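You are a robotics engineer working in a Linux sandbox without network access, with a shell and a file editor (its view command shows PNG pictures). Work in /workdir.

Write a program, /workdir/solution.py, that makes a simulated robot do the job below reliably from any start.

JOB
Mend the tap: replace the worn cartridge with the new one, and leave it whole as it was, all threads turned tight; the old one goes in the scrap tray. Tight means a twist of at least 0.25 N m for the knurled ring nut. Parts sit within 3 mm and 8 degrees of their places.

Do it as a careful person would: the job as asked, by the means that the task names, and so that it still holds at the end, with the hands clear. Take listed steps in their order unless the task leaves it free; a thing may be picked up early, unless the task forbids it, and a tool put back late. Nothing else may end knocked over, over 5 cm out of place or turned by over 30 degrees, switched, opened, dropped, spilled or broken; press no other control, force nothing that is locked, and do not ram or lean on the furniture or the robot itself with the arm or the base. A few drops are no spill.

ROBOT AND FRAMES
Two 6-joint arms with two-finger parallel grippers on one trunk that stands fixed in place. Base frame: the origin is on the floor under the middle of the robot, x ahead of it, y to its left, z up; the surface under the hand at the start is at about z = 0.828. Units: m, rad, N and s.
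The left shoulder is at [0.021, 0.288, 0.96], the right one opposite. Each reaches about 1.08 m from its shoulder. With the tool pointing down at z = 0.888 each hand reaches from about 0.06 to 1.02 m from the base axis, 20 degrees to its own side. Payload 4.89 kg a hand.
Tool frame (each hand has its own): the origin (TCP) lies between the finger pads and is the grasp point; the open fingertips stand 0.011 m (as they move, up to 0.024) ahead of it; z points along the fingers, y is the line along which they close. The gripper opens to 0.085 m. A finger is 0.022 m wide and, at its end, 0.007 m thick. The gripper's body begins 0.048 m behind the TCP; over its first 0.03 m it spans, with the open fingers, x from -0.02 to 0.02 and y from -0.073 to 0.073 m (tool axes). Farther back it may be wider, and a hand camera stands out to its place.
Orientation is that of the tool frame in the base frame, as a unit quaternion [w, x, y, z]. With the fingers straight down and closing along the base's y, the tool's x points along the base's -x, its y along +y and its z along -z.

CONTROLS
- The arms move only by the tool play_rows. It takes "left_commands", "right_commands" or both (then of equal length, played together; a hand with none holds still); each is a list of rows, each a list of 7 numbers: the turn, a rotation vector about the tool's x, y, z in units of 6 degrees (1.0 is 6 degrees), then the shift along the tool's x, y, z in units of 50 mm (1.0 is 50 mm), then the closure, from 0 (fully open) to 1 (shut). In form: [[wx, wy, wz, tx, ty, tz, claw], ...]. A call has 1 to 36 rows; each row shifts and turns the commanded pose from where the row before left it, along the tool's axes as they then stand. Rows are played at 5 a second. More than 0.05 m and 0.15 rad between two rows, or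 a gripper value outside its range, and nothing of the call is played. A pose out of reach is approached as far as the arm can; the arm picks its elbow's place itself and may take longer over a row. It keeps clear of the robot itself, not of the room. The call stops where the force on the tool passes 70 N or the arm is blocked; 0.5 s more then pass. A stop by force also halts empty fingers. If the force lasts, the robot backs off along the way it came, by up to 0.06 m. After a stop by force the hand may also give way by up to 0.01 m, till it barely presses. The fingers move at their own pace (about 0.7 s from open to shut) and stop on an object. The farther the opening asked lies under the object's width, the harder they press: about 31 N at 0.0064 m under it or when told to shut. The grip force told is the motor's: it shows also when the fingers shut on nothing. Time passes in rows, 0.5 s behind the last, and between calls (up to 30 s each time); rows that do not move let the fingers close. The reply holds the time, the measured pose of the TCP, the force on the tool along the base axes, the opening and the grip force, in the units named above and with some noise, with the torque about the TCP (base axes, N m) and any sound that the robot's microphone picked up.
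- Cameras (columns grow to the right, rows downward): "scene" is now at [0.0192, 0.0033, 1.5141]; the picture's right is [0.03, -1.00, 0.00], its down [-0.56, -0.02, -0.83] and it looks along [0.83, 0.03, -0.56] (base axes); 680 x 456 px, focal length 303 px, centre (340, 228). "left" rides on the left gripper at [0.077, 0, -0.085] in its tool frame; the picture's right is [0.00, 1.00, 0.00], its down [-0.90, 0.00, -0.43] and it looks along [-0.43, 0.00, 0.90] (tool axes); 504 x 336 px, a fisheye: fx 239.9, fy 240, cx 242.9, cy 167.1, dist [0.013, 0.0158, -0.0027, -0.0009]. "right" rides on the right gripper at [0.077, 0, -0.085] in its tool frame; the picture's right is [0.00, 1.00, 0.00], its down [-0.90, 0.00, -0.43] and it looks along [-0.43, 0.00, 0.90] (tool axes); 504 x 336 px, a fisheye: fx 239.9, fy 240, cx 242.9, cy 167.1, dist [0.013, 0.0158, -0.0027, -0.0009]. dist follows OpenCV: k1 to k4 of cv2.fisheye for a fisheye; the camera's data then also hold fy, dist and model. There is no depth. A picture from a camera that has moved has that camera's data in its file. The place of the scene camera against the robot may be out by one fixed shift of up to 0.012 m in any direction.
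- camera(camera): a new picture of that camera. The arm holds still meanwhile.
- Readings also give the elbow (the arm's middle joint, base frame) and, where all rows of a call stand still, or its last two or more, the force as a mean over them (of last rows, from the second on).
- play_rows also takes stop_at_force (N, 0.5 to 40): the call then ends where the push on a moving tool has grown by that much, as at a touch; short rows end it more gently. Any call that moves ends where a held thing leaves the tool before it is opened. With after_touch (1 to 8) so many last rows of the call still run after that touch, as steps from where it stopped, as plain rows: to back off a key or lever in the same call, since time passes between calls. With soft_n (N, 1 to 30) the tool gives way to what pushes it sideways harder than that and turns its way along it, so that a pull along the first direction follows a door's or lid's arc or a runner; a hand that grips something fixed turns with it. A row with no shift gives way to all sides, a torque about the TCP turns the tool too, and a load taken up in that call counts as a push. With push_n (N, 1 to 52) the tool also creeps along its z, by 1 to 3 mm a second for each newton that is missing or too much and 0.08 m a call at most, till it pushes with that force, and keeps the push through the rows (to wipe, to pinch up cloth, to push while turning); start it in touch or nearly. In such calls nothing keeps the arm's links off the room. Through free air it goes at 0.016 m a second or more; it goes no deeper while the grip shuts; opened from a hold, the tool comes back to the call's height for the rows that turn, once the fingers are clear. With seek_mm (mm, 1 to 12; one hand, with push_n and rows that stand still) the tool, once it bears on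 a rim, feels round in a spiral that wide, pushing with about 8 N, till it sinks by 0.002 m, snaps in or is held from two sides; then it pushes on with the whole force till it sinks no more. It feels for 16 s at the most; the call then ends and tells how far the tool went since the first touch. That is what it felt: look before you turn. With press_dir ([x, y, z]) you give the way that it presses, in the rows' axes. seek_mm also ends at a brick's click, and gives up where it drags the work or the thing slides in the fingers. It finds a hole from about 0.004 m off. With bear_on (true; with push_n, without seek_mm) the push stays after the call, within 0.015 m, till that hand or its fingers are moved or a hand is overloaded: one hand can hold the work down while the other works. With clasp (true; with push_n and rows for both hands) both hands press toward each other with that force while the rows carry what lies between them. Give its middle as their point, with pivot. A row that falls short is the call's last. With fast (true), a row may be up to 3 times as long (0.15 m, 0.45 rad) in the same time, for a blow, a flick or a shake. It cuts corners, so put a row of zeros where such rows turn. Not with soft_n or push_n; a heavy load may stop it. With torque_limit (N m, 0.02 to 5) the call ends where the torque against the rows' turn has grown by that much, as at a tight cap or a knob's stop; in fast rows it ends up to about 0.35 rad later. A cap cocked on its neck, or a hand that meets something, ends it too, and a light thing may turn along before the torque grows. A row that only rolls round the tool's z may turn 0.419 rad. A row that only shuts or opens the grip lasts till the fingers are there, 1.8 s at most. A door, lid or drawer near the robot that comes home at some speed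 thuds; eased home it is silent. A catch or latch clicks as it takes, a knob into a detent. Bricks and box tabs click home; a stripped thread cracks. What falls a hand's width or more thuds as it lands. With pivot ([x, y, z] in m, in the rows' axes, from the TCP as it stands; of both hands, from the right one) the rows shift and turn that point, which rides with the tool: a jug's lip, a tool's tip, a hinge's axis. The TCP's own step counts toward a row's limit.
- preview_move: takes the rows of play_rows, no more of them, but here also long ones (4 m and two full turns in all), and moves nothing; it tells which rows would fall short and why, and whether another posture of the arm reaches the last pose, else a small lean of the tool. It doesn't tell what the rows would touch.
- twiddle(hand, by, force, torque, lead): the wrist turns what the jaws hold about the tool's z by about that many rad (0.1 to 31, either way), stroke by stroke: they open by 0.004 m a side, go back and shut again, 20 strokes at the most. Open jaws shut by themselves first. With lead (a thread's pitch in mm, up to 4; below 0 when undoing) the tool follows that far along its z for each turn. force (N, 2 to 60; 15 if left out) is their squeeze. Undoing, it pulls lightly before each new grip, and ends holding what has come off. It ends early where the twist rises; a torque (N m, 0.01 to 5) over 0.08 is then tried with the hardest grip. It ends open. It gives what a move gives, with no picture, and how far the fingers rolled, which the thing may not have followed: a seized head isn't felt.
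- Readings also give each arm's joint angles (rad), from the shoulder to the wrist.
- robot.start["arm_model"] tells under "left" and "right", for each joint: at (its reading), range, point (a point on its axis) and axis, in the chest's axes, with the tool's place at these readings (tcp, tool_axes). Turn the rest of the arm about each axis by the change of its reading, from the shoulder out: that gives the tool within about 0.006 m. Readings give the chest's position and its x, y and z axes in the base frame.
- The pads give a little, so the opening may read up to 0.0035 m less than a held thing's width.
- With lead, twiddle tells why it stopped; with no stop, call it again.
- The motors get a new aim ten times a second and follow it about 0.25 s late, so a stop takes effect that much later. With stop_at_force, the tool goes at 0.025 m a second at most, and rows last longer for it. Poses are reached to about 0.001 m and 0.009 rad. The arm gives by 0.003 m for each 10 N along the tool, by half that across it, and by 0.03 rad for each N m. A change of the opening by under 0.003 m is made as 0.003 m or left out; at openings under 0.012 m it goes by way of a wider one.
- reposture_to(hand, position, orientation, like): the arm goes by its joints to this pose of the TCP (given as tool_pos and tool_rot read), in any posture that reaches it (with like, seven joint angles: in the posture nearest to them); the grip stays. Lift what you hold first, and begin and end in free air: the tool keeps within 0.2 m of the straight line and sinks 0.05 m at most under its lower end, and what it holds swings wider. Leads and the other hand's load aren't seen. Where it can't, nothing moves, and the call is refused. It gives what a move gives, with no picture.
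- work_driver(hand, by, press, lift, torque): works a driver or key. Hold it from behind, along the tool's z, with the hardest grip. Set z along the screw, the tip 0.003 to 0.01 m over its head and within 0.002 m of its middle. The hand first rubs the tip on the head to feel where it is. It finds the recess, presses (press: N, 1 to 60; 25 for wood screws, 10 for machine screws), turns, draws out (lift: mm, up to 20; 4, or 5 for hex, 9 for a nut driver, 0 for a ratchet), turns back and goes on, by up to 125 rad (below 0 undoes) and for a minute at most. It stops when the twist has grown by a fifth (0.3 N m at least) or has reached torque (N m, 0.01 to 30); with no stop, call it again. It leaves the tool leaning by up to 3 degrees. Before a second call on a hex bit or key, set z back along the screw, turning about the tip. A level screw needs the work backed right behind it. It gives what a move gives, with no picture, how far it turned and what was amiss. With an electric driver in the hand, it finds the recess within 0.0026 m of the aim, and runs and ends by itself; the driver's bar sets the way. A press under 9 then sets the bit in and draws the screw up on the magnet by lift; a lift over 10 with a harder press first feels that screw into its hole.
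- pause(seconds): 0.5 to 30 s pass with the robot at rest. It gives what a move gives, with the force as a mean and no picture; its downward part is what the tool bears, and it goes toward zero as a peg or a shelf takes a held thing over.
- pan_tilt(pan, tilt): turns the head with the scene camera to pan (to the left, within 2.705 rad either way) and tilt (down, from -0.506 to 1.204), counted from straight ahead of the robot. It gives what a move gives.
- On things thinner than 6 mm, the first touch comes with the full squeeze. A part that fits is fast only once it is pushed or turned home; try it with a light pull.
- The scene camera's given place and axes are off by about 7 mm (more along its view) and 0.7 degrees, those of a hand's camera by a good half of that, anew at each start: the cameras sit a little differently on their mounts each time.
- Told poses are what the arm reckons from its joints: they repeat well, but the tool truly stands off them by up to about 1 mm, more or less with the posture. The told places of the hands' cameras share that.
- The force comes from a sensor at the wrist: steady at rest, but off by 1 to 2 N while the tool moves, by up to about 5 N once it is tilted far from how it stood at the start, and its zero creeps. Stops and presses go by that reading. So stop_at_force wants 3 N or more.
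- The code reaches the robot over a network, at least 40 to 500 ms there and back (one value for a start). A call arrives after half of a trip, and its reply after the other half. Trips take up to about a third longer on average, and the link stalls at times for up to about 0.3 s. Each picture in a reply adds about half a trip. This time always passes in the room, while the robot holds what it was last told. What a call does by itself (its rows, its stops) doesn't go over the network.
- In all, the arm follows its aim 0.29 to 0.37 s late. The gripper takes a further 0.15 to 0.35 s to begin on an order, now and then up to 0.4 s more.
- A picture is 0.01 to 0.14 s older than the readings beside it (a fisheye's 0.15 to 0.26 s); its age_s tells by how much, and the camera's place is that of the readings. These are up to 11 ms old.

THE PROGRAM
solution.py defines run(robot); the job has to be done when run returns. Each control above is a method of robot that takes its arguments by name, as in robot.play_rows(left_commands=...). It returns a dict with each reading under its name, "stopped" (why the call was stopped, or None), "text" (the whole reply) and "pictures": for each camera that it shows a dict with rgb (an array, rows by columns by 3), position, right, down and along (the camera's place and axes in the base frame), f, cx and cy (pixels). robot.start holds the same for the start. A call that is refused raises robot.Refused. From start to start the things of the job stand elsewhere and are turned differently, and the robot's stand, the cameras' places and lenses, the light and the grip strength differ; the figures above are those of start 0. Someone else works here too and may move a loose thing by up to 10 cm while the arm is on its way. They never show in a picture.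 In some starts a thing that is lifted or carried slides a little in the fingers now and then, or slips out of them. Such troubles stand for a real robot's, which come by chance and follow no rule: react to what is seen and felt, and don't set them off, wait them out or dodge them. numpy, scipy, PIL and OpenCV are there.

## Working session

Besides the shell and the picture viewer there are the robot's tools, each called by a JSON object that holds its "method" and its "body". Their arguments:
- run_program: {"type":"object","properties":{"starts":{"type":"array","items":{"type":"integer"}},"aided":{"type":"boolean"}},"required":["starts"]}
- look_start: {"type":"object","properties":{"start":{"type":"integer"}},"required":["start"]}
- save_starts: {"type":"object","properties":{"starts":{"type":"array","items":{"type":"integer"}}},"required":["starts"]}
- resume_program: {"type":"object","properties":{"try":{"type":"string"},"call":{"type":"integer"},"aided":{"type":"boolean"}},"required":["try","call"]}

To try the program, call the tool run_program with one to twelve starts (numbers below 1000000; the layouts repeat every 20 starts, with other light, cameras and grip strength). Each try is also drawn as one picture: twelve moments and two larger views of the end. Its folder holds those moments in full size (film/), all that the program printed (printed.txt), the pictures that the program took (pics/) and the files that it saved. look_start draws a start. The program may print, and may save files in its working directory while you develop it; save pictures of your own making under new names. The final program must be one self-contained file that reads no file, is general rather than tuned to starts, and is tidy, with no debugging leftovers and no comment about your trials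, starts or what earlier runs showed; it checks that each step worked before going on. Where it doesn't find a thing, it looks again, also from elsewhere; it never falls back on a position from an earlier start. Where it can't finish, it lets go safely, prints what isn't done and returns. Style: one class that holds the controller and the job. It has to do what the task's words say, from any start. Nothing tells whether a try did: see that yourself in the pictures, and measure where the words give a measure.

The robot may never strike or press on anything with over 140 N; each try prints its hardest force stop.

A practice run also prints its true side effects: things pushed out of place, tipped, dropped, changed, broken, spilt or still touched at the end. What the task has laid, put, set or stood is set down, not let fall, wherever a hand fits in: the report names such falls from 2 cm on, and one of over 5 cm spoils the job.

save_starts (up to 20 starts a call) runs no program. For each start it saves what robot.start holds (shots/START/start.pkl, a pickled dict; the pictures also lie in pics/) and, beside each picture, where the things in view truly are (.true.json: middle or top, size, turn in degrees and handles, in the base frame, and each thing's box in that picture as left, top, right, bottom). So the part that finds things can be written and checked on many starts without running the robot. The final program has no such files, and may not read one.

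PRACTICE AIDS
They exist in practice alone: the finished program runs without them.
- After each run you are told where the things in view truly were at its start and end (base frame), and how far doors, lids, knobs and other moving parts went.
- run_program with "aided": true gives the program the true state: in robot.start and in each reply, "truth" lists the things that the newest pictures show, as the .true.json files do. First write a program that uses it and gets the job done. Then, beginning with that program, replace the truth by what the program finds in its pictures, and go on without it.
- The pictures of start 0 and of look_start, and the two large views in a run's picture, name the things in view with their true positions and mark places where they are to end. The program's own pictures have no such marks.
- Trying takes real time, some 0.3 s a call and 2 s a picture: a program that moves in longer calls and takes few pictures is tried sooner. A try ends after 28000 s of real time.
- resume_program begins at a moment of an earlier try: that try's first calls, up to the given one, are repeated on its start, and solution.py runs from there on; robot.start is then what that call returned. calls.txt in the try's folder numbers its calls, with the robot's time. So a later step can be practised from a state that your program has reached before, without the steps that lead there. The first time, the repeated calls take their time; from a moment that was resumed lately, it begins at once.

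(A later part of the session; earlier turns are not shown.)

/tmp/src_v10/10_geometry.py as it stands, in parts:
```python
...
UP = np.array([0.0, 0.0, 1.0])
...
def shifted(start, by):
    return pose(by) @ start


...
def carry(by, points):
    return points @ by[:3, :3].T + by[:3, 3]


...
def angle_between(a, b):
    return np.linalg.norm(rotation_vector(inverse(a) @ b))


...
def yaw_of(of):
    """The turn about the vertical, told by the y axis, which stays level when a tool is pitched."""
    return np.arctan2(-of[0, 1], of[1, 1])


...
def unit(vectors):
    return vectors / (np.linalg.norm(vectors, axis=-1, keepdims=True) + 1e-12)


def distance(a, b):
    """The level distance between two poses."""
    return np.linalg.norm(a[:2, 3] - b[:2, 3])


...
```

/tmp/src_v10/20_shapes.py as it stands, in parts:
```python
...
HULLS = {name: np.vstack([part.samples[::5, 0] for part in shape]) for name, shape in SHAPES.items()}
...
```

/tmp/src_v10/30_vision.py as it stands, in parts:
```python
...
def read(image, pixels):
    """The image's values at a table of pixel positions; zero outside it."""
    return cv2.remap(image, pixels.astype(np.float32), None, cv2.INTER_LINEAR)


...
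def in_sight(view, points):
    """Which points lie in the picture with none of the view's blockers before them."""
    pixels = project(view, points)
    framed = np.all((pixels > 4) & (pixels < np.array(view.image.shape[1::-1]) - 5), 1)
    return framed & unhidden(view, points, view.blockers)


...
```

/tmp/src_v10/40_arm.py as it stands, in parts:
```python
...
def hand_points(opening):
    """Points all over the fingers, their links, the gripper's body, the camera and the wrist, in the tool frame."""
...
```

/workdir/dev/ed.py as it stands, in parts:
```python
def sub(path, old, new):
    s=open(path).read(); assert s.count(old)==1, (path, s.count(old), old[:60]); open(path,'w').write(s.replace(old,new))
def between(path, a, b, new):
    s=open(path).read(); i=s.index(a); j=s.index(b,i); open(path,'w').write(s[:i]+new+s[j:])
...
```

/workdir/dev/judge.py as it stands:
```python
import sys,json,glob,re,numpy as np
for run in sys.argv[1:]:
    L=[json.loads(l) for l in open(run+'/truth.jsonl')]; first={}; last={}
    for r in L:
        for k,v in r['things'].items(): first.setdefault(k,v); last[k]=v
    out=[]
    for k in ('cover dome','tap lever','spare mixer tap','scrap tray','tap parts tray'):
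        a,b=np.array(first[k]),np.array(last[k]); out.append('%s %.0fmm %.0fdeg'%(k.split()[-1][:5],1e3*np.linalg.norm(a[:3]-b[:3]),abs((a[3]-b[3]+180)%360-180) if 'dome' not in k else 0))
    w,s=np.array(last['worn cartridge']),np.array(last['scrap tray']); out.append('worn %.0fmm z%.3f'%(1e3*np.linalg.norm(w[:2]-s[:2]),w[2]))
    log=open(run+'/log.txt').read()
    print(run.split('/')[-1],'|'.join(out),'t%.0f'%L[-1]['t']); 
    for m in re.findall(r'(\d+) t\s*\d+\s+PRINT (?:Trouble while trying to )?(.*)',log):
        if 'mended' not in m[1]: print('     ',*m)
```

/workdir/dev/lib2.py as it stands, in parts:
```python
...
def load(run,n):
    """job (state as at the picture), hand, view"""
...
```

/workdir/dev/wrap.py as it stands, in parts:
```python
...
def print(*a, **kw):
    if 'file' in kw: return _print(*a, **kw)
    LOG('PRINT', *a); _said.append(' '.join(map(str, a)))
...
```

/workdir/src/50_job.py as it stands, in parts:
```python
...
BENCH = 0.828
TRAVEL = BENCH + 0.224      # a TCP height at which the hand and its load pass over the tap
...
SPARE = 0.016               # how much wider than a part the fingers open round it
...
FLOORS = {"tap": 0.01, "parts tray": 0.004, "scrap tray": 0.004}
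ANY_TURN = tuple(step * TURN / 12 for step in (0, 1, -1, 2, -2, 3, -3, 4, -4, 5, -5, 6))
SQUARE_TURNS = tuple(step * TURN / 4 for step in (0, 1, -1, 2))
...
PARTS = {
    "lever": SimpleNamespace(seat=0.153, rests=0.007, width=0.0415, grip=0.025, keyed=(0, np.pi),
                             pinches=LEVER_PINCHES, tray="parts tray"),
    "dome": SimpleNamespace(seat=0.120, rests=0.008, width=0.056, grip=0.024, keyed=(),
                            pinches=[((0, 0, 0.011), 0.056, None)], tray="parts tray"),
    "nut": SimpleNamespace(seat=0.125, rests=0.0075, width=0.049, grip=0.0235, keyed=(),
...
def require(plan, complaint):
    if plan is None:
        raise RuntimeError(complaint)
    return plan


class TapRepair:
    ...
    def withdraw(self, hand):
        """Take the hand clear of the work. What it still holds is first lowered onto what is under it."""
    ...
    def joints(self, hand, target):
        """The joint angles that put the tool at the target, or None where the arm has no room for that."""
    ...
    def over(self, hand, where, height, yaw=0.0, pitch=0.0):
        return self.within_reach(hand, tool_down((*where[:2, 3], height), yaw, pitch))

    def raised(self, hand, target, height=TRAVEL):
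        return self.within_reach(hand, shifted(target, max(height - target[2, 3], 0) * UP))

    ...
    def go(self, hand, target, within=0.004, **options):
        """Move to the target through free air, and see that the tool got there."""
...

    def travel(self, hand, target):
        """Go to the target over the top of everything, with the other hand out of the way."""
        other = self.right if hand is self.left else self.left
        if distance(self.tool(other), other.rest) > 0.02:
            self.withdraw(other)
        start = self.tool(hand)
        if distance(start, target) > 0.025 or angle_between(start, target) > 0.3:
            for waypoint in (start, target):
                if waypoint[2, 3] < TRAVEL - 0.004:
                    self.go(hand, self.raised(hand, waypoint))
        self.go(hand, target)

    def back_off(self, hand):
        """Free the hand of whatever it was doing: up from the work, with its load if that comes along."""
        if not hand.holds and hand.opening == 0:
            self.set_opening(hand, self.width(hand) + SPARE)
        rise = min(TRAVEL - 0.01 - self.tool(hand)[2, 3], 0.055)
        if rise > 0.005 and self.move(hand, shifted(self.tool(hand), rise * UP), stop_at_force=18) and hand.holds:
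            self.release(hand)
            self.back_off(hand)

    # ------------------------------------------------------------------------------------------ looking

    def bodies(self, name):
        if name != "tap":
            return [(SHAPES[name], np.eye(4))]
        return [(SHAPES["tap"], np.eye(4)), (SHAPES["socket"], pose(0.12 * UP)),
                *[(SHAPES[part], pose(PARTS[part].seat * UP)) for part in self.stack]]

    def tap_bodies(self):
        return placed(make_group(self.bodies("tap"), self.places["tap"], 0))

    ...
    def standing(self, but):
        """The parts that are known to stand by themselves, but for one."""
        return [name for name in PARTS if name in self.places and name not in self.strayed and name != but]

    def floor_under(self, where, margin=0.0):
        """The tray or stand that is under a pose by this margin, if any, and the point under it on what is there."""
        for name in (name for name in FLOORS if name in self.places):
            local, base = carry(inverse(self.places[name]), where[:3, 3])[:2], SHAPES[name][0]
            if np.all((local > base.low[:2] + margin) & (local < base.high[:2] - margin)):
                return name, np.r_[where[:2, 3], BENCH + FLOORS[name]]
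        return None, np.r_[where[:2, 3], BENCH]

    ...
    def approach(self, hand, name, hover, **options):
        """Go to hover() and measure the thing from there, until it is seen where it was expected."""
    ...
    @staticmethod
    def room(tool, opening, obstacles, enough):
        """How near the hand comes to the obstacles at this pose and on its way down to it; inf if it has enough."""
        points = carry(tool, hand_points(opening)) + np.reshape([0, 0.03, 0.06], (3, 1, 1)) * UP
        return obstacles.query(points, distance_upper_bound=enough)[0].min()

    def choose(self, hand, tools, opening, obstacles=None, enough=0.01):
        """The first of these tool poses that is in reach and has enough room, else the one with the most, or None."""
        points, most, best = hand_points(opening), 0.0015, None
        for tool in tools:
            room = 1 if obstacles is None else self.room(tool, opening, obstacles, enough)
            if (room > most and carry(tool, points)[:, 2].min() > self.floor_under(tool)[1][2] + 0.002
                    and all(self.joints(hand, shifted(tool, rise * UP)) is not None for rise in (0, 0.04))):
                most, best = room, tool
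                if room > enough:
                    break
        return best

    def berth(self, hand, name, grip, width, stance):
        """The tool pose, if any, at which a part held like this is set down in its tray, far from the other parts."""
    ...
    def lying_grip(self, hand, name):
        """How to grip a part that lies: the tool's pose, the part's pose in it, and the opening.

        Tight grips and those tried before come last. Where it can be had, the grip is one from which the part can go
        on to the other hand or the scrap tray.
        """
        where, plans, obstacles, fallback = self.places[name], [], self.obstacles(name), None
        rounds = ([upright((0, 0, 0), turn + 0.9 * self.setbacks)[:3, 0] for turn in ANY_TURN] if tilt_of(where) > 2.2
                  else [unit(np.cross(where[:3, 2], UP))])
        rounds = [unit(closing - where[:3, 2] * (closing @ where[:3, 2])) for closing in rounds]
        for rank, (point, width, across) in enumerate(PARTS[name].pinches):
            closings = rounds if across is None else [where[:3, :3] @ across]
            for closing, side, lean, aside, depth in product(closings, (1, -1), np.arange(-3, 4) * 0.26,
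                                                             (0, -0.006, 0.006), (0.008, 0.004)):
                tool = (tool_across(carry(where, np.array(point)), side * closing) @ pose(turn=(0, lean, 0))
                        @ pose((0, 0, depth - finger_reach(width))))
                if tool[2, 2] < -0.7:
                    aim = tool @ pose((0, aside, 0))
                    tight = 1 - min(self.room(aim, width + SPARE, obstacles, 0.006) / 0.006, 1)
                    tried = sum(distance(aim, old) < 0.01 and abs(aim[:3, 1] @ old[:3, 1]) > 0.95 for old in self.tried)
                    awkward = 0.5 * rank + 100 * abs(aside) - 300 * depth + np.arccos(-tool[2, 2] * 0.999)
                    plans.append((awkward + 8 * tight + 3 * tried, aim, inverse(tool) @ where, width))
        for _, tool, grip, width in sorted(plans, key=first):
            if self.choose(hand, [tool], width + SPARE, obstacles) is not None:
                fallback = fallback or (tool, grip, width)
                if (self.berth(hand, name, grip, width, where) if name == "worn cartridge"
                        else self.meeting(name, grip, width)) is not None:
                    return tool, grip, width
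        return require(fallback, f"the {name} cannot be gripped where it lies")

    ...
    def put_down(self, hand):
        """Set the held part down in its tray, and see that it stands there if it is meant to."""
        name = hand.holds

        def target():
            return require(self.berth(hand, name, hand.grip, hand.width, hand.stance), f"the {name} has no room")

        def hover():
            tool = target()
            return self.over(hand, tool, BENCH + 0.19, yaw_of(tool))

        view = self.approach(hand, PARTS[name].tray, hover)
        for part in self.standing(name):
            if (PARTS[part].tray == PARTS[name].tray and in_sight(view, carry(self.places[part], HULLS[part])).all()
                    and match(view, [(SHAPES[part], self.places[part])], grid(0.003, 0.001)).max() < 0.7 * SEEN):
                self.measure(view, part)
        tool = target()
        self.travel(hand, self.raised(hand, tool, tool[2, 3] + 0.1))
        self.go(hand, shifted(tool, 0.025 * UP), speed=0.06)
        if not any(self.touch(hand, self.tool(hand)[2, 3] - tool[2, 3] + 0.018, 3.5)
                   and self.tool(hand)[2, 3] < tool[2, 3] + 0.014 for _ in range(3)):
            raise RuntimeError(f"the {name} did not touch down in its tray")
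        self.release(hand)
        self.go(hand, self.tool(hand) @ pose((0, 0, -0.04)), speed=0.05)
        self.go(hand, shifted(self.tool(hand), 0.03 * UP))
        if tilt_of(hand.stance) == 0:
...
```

```bash
cd /workdir && grep -a -A25 -m1 "worn cartridge slipped" runs/017_start9/log.txt | cut -c1-160 | grep -av ' \. [lr] '; python - <<'EOF'
import json
for run,a in (('017_start9',160),('025_start33',165),('037_start56',301),('032_start46',226),('017_start6',184)):
    prev={}
    print(run)
    for l in open(f'/workdir/runs/{run}/truth.jsonl'):
        r=json.loads(l)
        for k in ('worn cartridge','scrap tray','tap lever','knurled ring nut','new cartridge','spare mixer tap'):
            t=r['things'].get(k)
            if t and (k not in prev or max(abs(x-y) for x,y in zip(t[:3],prev[k][:3]))>.004):
                if a<=r['n']<a+30 or (k in('scrap tray','spare mixer tap') and k not in prev): print('  ',r['n'],k,t)
                prev[k]=t
EOF
awk '$1>=160 && $1<=166' runs/017_start9/calls.txt; grep -n "15[0-9] \|16[0-9] " runs/017_start9/calls.txt | head -0
```

```text
164 t315     !! the worn cartridge slipped out of the fingers
164 t315  PRINT Trouble while trying to put the worn cartridge in the scrap tray: the worn cartridge slipped out of the fingers
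165 t317  > scrap
165 t317   > pick_up right worn cartridge
165 t317    > find right worn cartridge
180 t340     = inspect right worn cartridge False q0.16 [ 565.  -183.5  900.6] err [21.2  7.  19.9] yaw -13.5 tilt 155.5/90 cpu5
184 t352     = sighting worn cartridge q0.27 [ 520.7 -149.8  852.5] err [-1.6  1.8  3. ] yaw -3.2 tilt 90.0/90 cpu3
199 t377     = inspect right worn cartridge False q0.27 [ 520.  -151.4  849. ] err [-1.   0.5  1.8] yaw -44.3 tilt 88.8/90 cpu5
017_start9
   0 scrap tray [0.553, -0.192, 0.843, -100.0, 0]
   0 spare mixer tap [0.527, 0.045, 0.895, -120.0, 0]
   160 worn cartridge [0.552, 0.032, 0.976, -120.0, 0]
   161 worn cartridge [0.552, 0.032, 1.011, -120.0, 0]
   162 worn cartridge [0.552, 0.032, 1.023, -120.0, 0]
   163 worn cartridge [0.527, -0.187, 0.848, 14.0, 90]
025_start33
   0 scrap tray [0.577, -0.284, 0.843, -101.0, 0]
   0 spare mixer tap [0.525, -0.046, 0.895, -88.0, 0]
   165 worn cartridge [0.555, -0.045, 1.011, -88.0, 0]
   166 worn cartridge [0.555, -0.045, 1.023, -88.0, 0]
   167 worn cartridge [0.56, -0.129, 0.858, 176.0, 90]
   168 worn cartridge [0.576, -0.13, 0.857, 177.0, 91]
037_start56
   0 scrap tray [0.548, -0.219, 0.843, -86.0, 0]
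   0 spare mixer tap [0.559, 0.025, 0.895, -88.0, 0]
   301 tap lever [0.528, 0.351, 0.91, -91.0, 0]
   302 tap lever [0.528, 0.351, 1.044, -91.0, 0]
   303 tap lever [0.62, 0.081, 0.865, -84.0, 22]
032_start46
   0 spare mixer tap [0.6, 0.034, 0.895, -71.0, 0]
   4 scrap tray [0.668, -0.175, 0.843, -82.0, 0]
   226 knurled ring nut [0.545, 0.295, 0.876, 81.0, 1]
   227 knurled ring nut [0.544, 0.295, 0.9, 81.0, 1]
   228 knurled ring nut [0.544, 0.283, 0.84, 84.0, 0]
   255 knurled ring nut [0.544, 0.283, 0.852, 84.0, 0]
017_start6
   0 scrap tray [0.668, -0.175, 0.843, -82.0, 0]
   0 spare mixer tap [0.6, 0.034, 0.895, -71.0, 0]
   184 new cartridge [0.527, 0.221, 0.879, 69.0, 1]
   185 new cartridge [0.526, 0.222, 0.928, 69.0, 1]
   186 new cartridge [0.528, 0.229, 0.868, 68.0, 0]
160 307.4 s play_rows
161 309.0 s play_rows
162 309.9 s play_rows
163 312.7 s play_rows
164 315.2 s pause
165 316.6 s play_rows
166 318.5 s play_rows
```

```bash
cd /workdir && cp solution.py /tmp/final_v10.py && cat > solution.py <<'EOF'
def run(robot):
    robot.pause(seconds=2)
EOF
```

```text
(no output)
```

{"method": "resume_program", "body": {"try": "017_start9", "call": 164, "aided": true}}

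```text
start 9: the program ran to its end; ended at 318 s after 1 calls; force stops 0; side effects: mx worn was dropped, not set down; picture: runs/042_start9/film.png
truly, at the start (base frame, m): spare mixer tap middle [0.527, 0.045, 0.895], turned -120.0 degrees; new cartridge middle [0.555, 0.212, 0.868], turned 61.0 degrees; cover dome middle [0.554, 0.03, 0.964], turned -120.0 degrees; tap lever middle [0.525, 0.046, 0.999], turned -120.0 degrees; scrap tray top [0.553, -0.192, 0.832], turned -100.0 degrees; scrap tray middle [0.553, -0.192, 0.843], turned -100.0 degrees; battery tester test button middle [0.696, -0.234, 0.851], slid to -0.0 (shut 0.0, open 0.003); rechargeable battery middle [0.68, -0.15, 0.853], turned -80.0 degrees; rechargeable battery middle [0.7, -0.115, 0.853], turned -80.0 degrees; battery tester middle [0.73, -0.23, 0.848], turned -84.0 degrees; ultraviolet box lid middle [0.734, -0.43, 0.885], turned to -0.0 degrees (shut 0.0, open 100.0)
truly, at the end (base frame, m): spare mixer tap middle [0.527, 0.045, 0.895], turned -120.0 degrees; new cartridge middle [0.555, 0.212, 0.868], turned 61.0 degrees; knurled ring nut middle [0.564, 0.312, 0.84], turned -7.0 degrees; cover dome middle [0.462, 0.268, 0.847], turned -115.0 degrees; tap lever middle [0.472, 0.371, 0.849], turned -113.0 degrees; worn cartridge middle [0.529, -0.187, 0.848], turned 14.0 degrees; scrap tray top [0.554, -0.192, 0.832], turned -101.0 degrees; scrap tray middle [0.554, -0.192, 0.843], turned -101.0 degrees; rechargeable battery middle [0.68, -0.15, 0.853], turned -80.0 degrees; rechargeable battery middle [0.7, -0.115, 0.853], turned -80.0 degrees; battery tester test button middle [0.696, -0.234, 0.851], slid to -0.0 (shut 0.0, open 0.003); battery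 tester middle [0.73, -0.23, 0.848], turned -84.0 degrees; silver ring middle [0.68, 0.01, 0.832], turned -90.0 degrees; rinsing cup middle [0.8, -0.07, 0.874], turned -90.0 degrees; ultraviolet box lid middle [0.734, -0.43, 0.885], turned to -0.0 degrees (shut 0.0, open 100.0); ultraviolet box middle [0.716, -0.43, 0.853], turned -90.0 degrees
truly, parts that move: battery tester test button slides from 0 (shut) to 3 (open) mm: -0 at the start, -0 to -0 on the way, -0 at the end; ultraviolet box lid turns from 0 (shut) to 100 (open) degrees: -0 at the start, -0 to -0 on the way, -0 at the end; ultraviolet box start button slides from 0 (shut) to 3 (open) mm: -0 at the start, -0 to -0 on the way, -0 at the end; top centre bench drawer slides from 0 (shut) to 380 (open) mm: 0 at the start, 0 to 0 on the way, 0 at the end; wax warmer heat dial turns from 0 (shut) to 180 (open) degrees: 0 at the start, 0 to 0 on the way, 0 at the end; middle centre bench drawer slides from 0 (shut) to 380 (open) mm: 0 at the start, 0 to 0 on the way, 0 at the end; top right bench drawer slides from 0 (shut) to 380 (open) mm: 0 at the start, 0 to 0 on the way, 0 at the end
```

```bash
cd /workdir && cp /tmp/final_v10.py solution.py
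```

```text
(no output)
```

```bash
cd /workdir && python - <<'EOF'
exec(open('dev/ed.py').read())
sub(J,'''ANY_TURN = tuple(''','''PASSING = {"parts tray": 0.09, "scrap tray": 0.047}     # how high over a tray's floor a load clears its rim and parts
ANY_TURN = tuple(''')
between(J,'''    def travel(self, hand, target):''','''    def back_off(self, hand):''','''    def travel(self, hand, target):
        """Go to the target over the top of everything, with the other hand out of the way."""
        other = self.right if hand is self.left else self.left
        if distance(self.tool(other), other.rest) > 0.02:
            self.withdraw(other)
        start = self.tool(hand)
        if distance(start, target) > 0.025 or angle_between(start, target) > 0.3:
            climb, descent = self.low_way(hand, start, target), self.low_way(hand, target, start)
            if climb is not start:
                self.go(hand, climb)
            for waypoint in (climb, descent):
                if waypoint[2, 3] < TRAVEL - 0.004:
                    self.go(hand, self.raised(hand, waypoint))
            if descent is not target:
                self.go(hand, descent)
        self.go(hand, target)

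    def low_way(self, hand, tool, other_end):
        """Where to change height for a tool pose: over it, or as near the tap as there is room.

        So a load on its way between a tray and the tap stays low, where it has not far to fall.
        """
        if hand.holds and self.floor_under(tool)[0] and distance(other_end, self.places["tap"]) < 0.03:
            points = np.vstack([hand_points(hand.width), carry(hand.grip, HULLS[hand.holds][::5])])
            step, obstacles = 0.01 * unit((other_end - tool)[:3, 3] * [1, 1, 0]), self.obstacles(hand.holds)
            while (distance(tool, other_end) > 0.08 and self.joints(hand, shifted(tool, step)) is not None
                   and self.room(carry(tool, points) + step + 0.01 * UP, obstacles, 0.025) > 0.025):
                tool = shifted(tool, step)
        return tool

''')
between(J,'''    def room(tool, opening, obstacles, enough):''','''    def choose(''','''    def room(points, obstacles, enough):
        """How near the obstacles come to the points and to their way down; inf if that leaves enough room."""
        points = points + np.reshape([0, 0.03, 0.06], (3, 1, 1)) * UP
        return obstacles.query(points, distance_upper_bound=enough)[0].min()

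''')
sub(J,'self.room(tool, opening, obstacles, enough)','self.room(carry(tool, points), obstacles, enough)')
sub(J,'''                    tight = 1 - min(self.room(aim, width + SPARE, obstacles, 0.006) / 0.006, 1)
''','''                    tight = 1 - min(self.room(carry(aim, hand_points(width + SPARE)), obstacles, 0.006) / 0.006, 1)
''')
sub(J,'''        name = hand.holds

        def target():
            return require(self.berth(''','''        name, tray = hand.holds, PARTS[hand.holds].tray

        def target():
            return require(self.berth(''')
sub(J,'''            tool = target()
            return self.over(hand, tool, BENCH + 0.19, yaw_of(tool))

        view = self.approach(hand, PARTS[name].tray, hover)
        for part in self.standing(name):
            if (PARTS[part].tray == PARTS[name].tray and in_sight(''','''            tool = target()
            if tool[2, 2] > -0.95:      # from a leaning hand the tray is badly seen
                return self.over(hand, tool, BENCH + 0.19, yaw_of(tool))
            return self.raised(hand, tool, tool[2, 3] + PASSING[tray])

        view = self.approach(hand, tray, hover)
        for part in self.standing(name):
            if (PARTS[part].tray == tray and in_sight(''')
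sub(J,'self.travel(hand, self.raised(hand, tool, tool[2, 3] + 0.1))','self.travel(hand, self.raised(hand, tool, tool[2, 3] + PASSING[tray]))')
EOF
grep -n "self.room(" src/50_job.py; awk 'length>120' src/*.py; ./mk.sh; python - <<'EOF'
import pickle,glob
d=pickle.load(open(sorted(glob.glob('/workdir/runs/040_start62/p*.pkl'))[-1],'rb'))
print(d['state']['hands']['left']['model']['range'])
EOF
```

```text
271:                   and self.room(carry(tool, points) + step + 0.01 * UP, obstacles, 0.025) > 0.025):
538:            room = 1 if obstacles is None else self.room(carry(tool, points), obstacles, enough)
603:                    tight = 1 - min(self.room(carry(aim, hand_points(width + SPARE)), obstacles, 0.006) / 0.006, 1)
1558 solution.py
[[-2.96706, 2.96706], [-1.65806, 1.95477], [0.0, 0.0], [0.03491, 2.86234], [-1.15192, 4.76475], [-2.96706, 2.96706], [-3.05433, 3.05433]]
```

{"method": "run_program", "body": {"starts": [1006,9], "aided": true}}

```text
start 1006: the program ran to its end; ended at 853 s after 407 calls; force stops 0; side effects: none; picture: runs/043_start1006/film.png
truly, at the start (base frame, m): spare mixer tap middle [0.6, 0.034, 0.895], turned -71.0 degrees; new cartridge middle [0.527, 0.221, 0.868], turned 68.0 degrees; cover dome middle [0.629, 0.044, 0.964], turned -71.0 degrees; tap lever middle [0.599, 0.033, 0.999], turned -71.0 degrees; scrap tray top [0.668, -0.175, 0.832], turned -82.0 degrees; scrap tray middle [0.668, -0.175, 0.843], turned -82.0 degrees; rechargeable battery middle [0.78, -0.15, 0.853], turned -80.0 degrees; battery tester test button middle [0.796, -0.234, 0.851], slid to -0.0 (shut 0.0, open 0.003)
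truly, at the end (base frame, m): spare mixer tap middle [0.6, 0.034, 0.895], turned -71.0 degrees; cover dome middle [0.629, 0.044, 0.964], turned -76.0 degrees; tap lever middle [0.598, 0.034, 0.999], turned -73.0 degrees; worn cartridge middle [0.669, -0.176, 0.868], turned -77.0 degrees; scrap tray top [0.668, -0.175, 0.832], turned -82.0 degrees
truly, parts that move: battery tester test button slides from 0 (shut) to 3 (open) mm: -0 at the start, -0 to -0 on the way, -0 at the end; scent diffuser mist button slides from 0 (shut) to 3 (open) mm: -0 at the start, -0 to -0 on the way, -0 at the end; ultraviolet box lid turns from 0 (shut) to 100 (open) degrees: -0 at the start, -0 to -0 on the way, -0 at the end; electric toothbrush power button slides from 0 (shut) to 3 (open) mm: -0 at the start, -0 to -0 on the way, -0 at the end; top centre bench drawer slides from 0 (shut) to 380 (open) mm: 0 at the start, 0 to 0 on the way, 0 at the end; wax warmer heat dial turns from 0 (shut) to 180 (open) degrees: 0 at the start, 0 to 0 on the way, 0 at the end; middle centre bench drawer slides from 0 (shut) to 380 (open) mm: 0 at the start, 0 to 0 on the way, 0 at the end; ultrasonic cleaner start button slides from 0 (shut) to 3 (open) mm: -0 at the start, -0 to -0 on the way, -0 at the end
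t 852.8 calls 407 cpu 70 troubles 2 The tap is mended.

start 9: the program ran to its end; ended at 652 s after 338 calls; force stops 0; side effects: none; picture: runs/043_start9/film.png
truly, at the start (base frame, m): spare mixer tap middle [0.527, 0.045, 0.895], turned -120.0 degrees; new cartridge middle [0.555, 0.212, 0.868], turned 61.0 degrees; cover dome middle [0.554, 0.03, 0.964], turned -120.0 degrees; tap lever middle [0.525, 0.046, 0.999], turned -120.0 degrees; scrap tray top [0.553, -0.192, 0.832], turned -100.0 degrees; scrap tray middle [0.553, -0.192, 0.843], turned -100.0 degrees; battery tester test button middle [0.696, -0.234, 0.851], slid to -0.0 (shut 0.0, open 0.003); rechargeable battery middle [0.68, -0.15, 0.853], turned -80.0 degrees; rechargeable battery middle [0.7, -0.115, 0.853], turned -80.0 degrees; battery tester middle [0.73, -0.23, 0.848], turned -84.0 degrees; ultraviolet box lid middle [0.734, -0.43, 0.885], turned to -0.0 degrees (shut 0.0, open 100.0)
truly, at the end (base frame, m): spare mixer tap middle [0.527, 0.045, 0.895], turned -120.0 degrees; cover dome middle [0.554, 0.03, 0.964], turned -119.0 degrees; tap lever middle [0.526, 0.046, 0.999], turned -120.0 degrees; worn cartridge middle [0.553, -0.194, 0.868], turned -132.0 degrees; scrap tray top [0.553, -0.192, 0.832], turned -100.0 degrees; mixer tap leaflet middle [0.505, 0.701, 0.961], turned -88.0 degrees
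truly, parts that move: battery tester test button slides from 0 (shut) to 3 (open) mm: -0 at the start, -0 to -0 on the way, -0 at the end; ultraviolet box lid turns from 0 (shut) to 100 (open) degrees: -0 at the start, -0 to -0 on the way, -0 at the end; ultraviolet box start button slides from 0 (shut) to 3 (open) mm: -0 at the start, -0 to -0 on the way, -0 at the end; top centre bench drawer slides from 0 (shut) to 380 (open) mm: 0 at the start, 0 to 0 on the way, 0 at the end; wax warmer heat dial turns from 0 (shut) to 180 (open) degrees: 0 at the start, 0 to 0 on the way, 0 at the end; scent diffuser mist button slides from 0 (shut) to 3 (open) mm: -0 at the start, -0 to -0 on the way, -0 at the end; middle centre bench drawer slides from 0 (shut) to 380 (open) mm: 0 at the start, 0 to 0 on the way, 0 at the end; ultrasonic cleaner start button slides from 0 (shut) to 3 (open) mm: -0 at the start, -0 to -0 on the way, -0 at the end
t 652.1 calls 338 cpu 28 troubles 1 The tap is mended.
```

```bash
cd /workdir && python dev/judge.py runs/043_*; awk '$1>=58 && $1<=135' runs/043_start1006/log.txt | cut -c1-150 | grep -v "= twist"; python dev/events.py runs/043_* | cut -c1-170 | grep -v "knurled"
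```

```text
043_start1006 dome 0mm 0deg|lever 1mm 2deg|tap 0mm 0deg|tray 0mm 0deg|tray 1mm 0deg|worn 1mm z0.868 t853
      268 The ring nut is tight at 0.44 N m.
      312 press on the lever: the lever slipped out of the fingers
043_start9 dome 0mm 0deg|lever 1mm 0deg|tap 0mm 0deg|tray 0mm 0deg|tray 0mm 0deg|worn 2mm z0.868 t652
      274 The ring nut is tight at 0.46 N m.
 58 t107   . l 1 at [ 630.9   44.5 1040.1] F [-0.8 -0.2  0. ] Tz 0.0 w57.3  
 59 t110   . l 1 stop_a=8 at [ 630.9   44.2 1005.7] F [ 0.4 -0.5  0.7] Tz -0.01 w57.3  
 61 t114   . l 5 stop_a=20 at [ 630.6   44.2 1018.3] F [-0.2 -0.8 -0.8] Tz -0.01 w41.7  pop
 62 t115   . l 1 stop_a=10 at [ 630.8   44.1 1027.7] F [-0.4 -0.4 -0.9] Tz -0.02 w41.7  
 63 t116   . l 1 stop_a=10 at [ 630.7   44.2 1040.9] F [-0.6 -0.2 -1.6] Tz -0.02 w41.7  
 63 t116  > put_down left
 64 t117   . l 1 at [ 630.9   44.4 1052.6] F [ 0.1 -0.5 -1.5] Tz 0.0 w41.7  
 65 t119   . l 6 at [ 621.9  159.5 1051.6] F [-1.  -0.9 -0.7] Tz -0.01 w41.7  
 66 t121   . l 6 at [620.8 159.  947.5] F [ 0.4 -0.1 -0.7] Tz 0.01 w41.7  
 67 t125   . l 12 at [603.  377.6 946.7] F [ 0.1 -1.  -1.2] Tz 0.0 w41.7  
 69 t126   = measure_grip left lever q0.60 grip [ 0.4  0.5 24.7] [ 0.  -0.1] err [ 1.2  1.1 -0.3] yaw 0.6 tilt 0.2/0 PRIOR [ 1.3  0.9 -0.4] yaw 0.4 ti
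 69 t126   = measure parts tray True q0.77 err [ 2.2 -0.3  0.5] yaw 0.5 tilt 0.0/0 cpu0
 70 t127   . l 1 at [603.  377.  946.7] F [ 0.4 -0.2 -0.8] Tz 0.0 w41.7  
 71 t129   . l 6 at [603.3 376.1 883.1] F [ 0.   0.  -0.5] Tz 0.0 w41.7  
 72 t133   . l 19 stop_a=3.5 at [603.1 376.3 856.5] F [-0.1 -0.8  0.6] Tz 0.01 w41.7 the force on the tool changed by a 
 74 t136   . l 5 at [602.6 375.8 895.9] F [-0.4 -0.8 -0.5] Tz 0.0 w58.5  
 75 t137   . l 1 at [603.  375.7 926.5] F [-0.5  0.3 -0.1] Tz -0.01 w58.5  
 77 t138   = measure lever True q0.79 err [1.7 0.8 0.5] yaw -0.4 tilt 0.0/0 cpu0
 78 t142  . l 2 stop_a=18 at [602.6 375.7 980.9] F [-0.6 -0.7 -0.3] Tz 0.0 w58.5  
 78 t142  > pick_up left dome
 80 t144   . l 2 at [ 602.5  375.8 1052.5] F [ 0.  -0.4 -0.1] Tz -0.01 w72.3  
 81 t147   . l 9 at [ 630.8   44.2 1052.2] F [-0.8  0.3  0.3] Tz -0.02 w72.3  
 82 t148   . l 1 at [ 631.    44.  1047.7] F [-0.3 -0.5 -0.1] Tz 0.0 w72.3  
 84 t149   = measure tap True q0.71 err [1.2 0.5 0.5] yaw -0.3 tilt 0.0/0 cpu0
 85 t150   . l 1 at [ 630.1   44.4 1022.1] F [-0.3  0.1 -0.4] Tz 0.0 w72.3  
 86 t153   . l 2 stop_a=8 at [630.3  44.8 971.9] F [-1.   0.1 -0.8] Tz 0.0 w72.3  
 87 t155   . l 1 at [630.3  45.3 972. ] F [-0.9  0.2 -0.5] Tz 0.01 w56.4  pop
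 88 t157   . l 5 stop_a=20 at [630.5  44.4 983.3] F [-0.4 -0.1 -0.7] Tz 0.0 w56.4  
 89 t159   . l 2 stop_a=10 at [ 630.1   45.3 1008.5] F [-0.3  0.  -0.7] Tz -0.03 w56.4  
 90 t161   . l 2 stop_a=10 at [ 630.4   45.1 1032.1] F [ 0.1 -0.2 -0.7] Tz -0.01 w56.4  
 90 t161  > put_down left
 91 t162   . l 1 at [ 630.5   45.2 1051.4] F [-0.2  0.  -1. ] Tz -0.01 w56.4  
 92 t164   . l 6 at [ 643.3  158.  1052.8] F [ 0.3  0.  -0.3] Tz -0.02 w56.4  
 93 t166   . l 6 at [643.3 156.6 944.8] F [-0.1 -0.1  0.1] Tz -0.01 w56.4  
 94 t168   . l 6 at [655.2 267.5 945.6] F [ 0.7 -0.8 -0.4] Tz -0.02 w56.4  
 96 t169   = measure_grip left dome q0.56 grip [-0.3 -0.2 22.5] [ 0.1 -0.2] err [1.5 0.2 1.5] yaw -0.5 tilt 0.1/0 PRIOR [ 1.6 -0.4  0. ] yaw -0.5 tilt
 96 t169   = measure parts tray True q0.85 err [1.9 0.5 0.5] yaw -0.0 tilt 0.0/0 cpu0
 97 t170   . l 1 at [654.4 267.1 945.6] F [ 0.4 -0.6 -0.7] Tz -0.02 w56.4  
 98 t172   . l 6 at [654.6 266.8 880.6] F [-0.8 -0.7 -0.6] Tz 0.0 w56.4  
 99 t176   . l 18 stop_a=3.5 at [654.1 266.5 855.8] F [ 0.2 -0.3  1. ] Tz -0.01 w56.4 the force on the tool changed by a 
101 t179   . l 4 at [654.2 266.7 896. ] F [-0.5  0.1 -0.8] Tz -0.01 w72.3  
102 t180   . l 1 at [654.2 266.5 925.6] F [-0.2 -0.5  0.2] Tz -0.01 w72.3  
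104 t181   = measure dome True q0.72 err [1.  1.  0.5] yaw -0.0 tilt 0.0/0 cpu0
105 t184  . l 2 stop_a=18 at [654.3 266.6 980.8] F [-0.3 -0.8 -0.3] Tz 0.0 w72.3  
105 t184  > pick_up left nut
107 t187   . l 2 at [ 654.4  266.4 1052.2] F [-1.2  0.1 -0.4] Tz -0.01 w65.1  
108 t189   . l 6 at [ 630.    44.5 1050.3] F [-0.9  0.1  0.3] Tz -0.01 w65.1  
110 t190   = measure tap True q0.73 err [0.9 0.5 0.5] yaw -0.3 tilt 0.0/0 cpu0
111 t191   . l 1 at [ 630.2   44.2 1026.8] F [-0.1 -0.7  0.5] Tz 0.01 w65.1  
112 t194   . l 2 stop_a=8 at [630.4  43.8 976.7] F [-0.3 -0.9  0.3] Tz 0.0 w65.1  
113 t196   > unscrew left
115 t203    . l 21 at [630.4  44.5 974.5] F [-0.3 -0.7 -1. ] Tz 0.0 w65.1  
117 t213    . l 36 torque=0.7 at [630.4  43.5 976.3] F [ 2.4 -2.1 -1.8] Tz 0.04 w49.5  
119 t222    . l 36 at [630.   44.4 976.2] F [ 0.1 -0.8 -0.1] Tz -0.01 w65.7  
121 t232    . l 36 torque=0.7 at [630.   43.7 978. ] F [-3.3 -4.5  2.5] Tz -0.05 w49.5  
123 t242    . l 36 at [631.   46.  975.8] F [ 0.  -0.9 -0.5] Tz 0.0 w65.7  
124 t243    . l 1 at [629.9  44.5 977.5] F [ 0.5 -1.4 -0.9] Tz -0.01 w65.7  
126 t253    . l 36 torque=0.7 at [629.7  43.8 979.1] F [ 0.6 -5.3 -0.3] Tz -0.04 w49.2  
128 t263    . l 36 at [629.8  44.5 978.8] F [-0.4 -0.8 -0.2] Tz 0.01 w65.1  
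130 t273    . l 36 torque=0.7 at [630.1  44.2 980. ] F [-0.7 -1.1  3.4] Tz -0.01 w48.9  
132 t279    . l 18 at [630.2  44.6 979.4] F [-0.8 -0.4 -0.5] Tz -0.02 w64.8  
134 t283   . l 5 stop_a=8 at [629.9  44.8 991.4] F [ 0.1 -0.7 -0.9] Tz -0.01 w49.5  
135 t285   . l 2 stop_a=10 at [ 629.8   44.7 1015.3] F [-0.5 -0.5 -1.3] Tz 0.0 w49.5  
== runs/043_start1006
  t 345-346 worn cartridge [0.668, -0.176, 0.913, -82.0, 0] -> [0.669, -0.175, 0.911, -77.0, 0] | in R [ 2.8  0.8 29.1] -110 -> [ 2.8  0.6 29.2] -105 w 0.0228
  t 574-576 cover dome [0.653, 0.267, 0.859, -57.0, 0] -> [0.653, 0.267, 0.884, -62.0, 0] | in L [ 1.4 -0.7  9. ] -57 -> [ 1.6 -0.5  7.8] -62 w 0.0567
  t 631-632 tap lever [0.587, 0.165, 1.045, -86.0, 0] -> [0.579, 0.127, 0.849, -146.0, 168] | in L [33.5 -0.7  7.3] -90 -> [ 36.   62.6 203.3] -161 w 0.0
  t 719-724 tap lever [0.578, 0.128, 1.032, -146.0, 169] -> [0.614, 0.231, 1.144, 10.0, 99] | in L [  3.9 -32.   24.9] -180 -> [  2.1 -33.3  24.2] -108 w 0.0408
  t 751-754 tap lever [0.617, 0.154, 1.162, 9.0, 99] -> [0.57, 0.252, 1.028, 64.0, 24] | in R [31.7 -0.  23.1] -89 -> [32.   0.3 22.9] -89 w 0.0417
  t 759-760 tap lever [0.569, 0.252, 1.029, 64.0, 24] -> [0.573, 0.249, 1.044, 64.0, 2] | in R [31.7  0.1 22.2] -89 -> [31.4 -0.2 23. ] -89 w 0.0417
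  t 768-769 tap lever [0.573, 0.248, 0.849, 63.0, 2] -> [0.572, 0.248, 0.849, 63.0, 0] | in R [31.9 -0.1 23.3] -90 -> [31.1  0.3 22.9] -90 w 0.0576
   114:pop 155:pop 601:snap 826:snap
== runs/043_start9
   107:pop 148:pop 585:snap 628:snap
```

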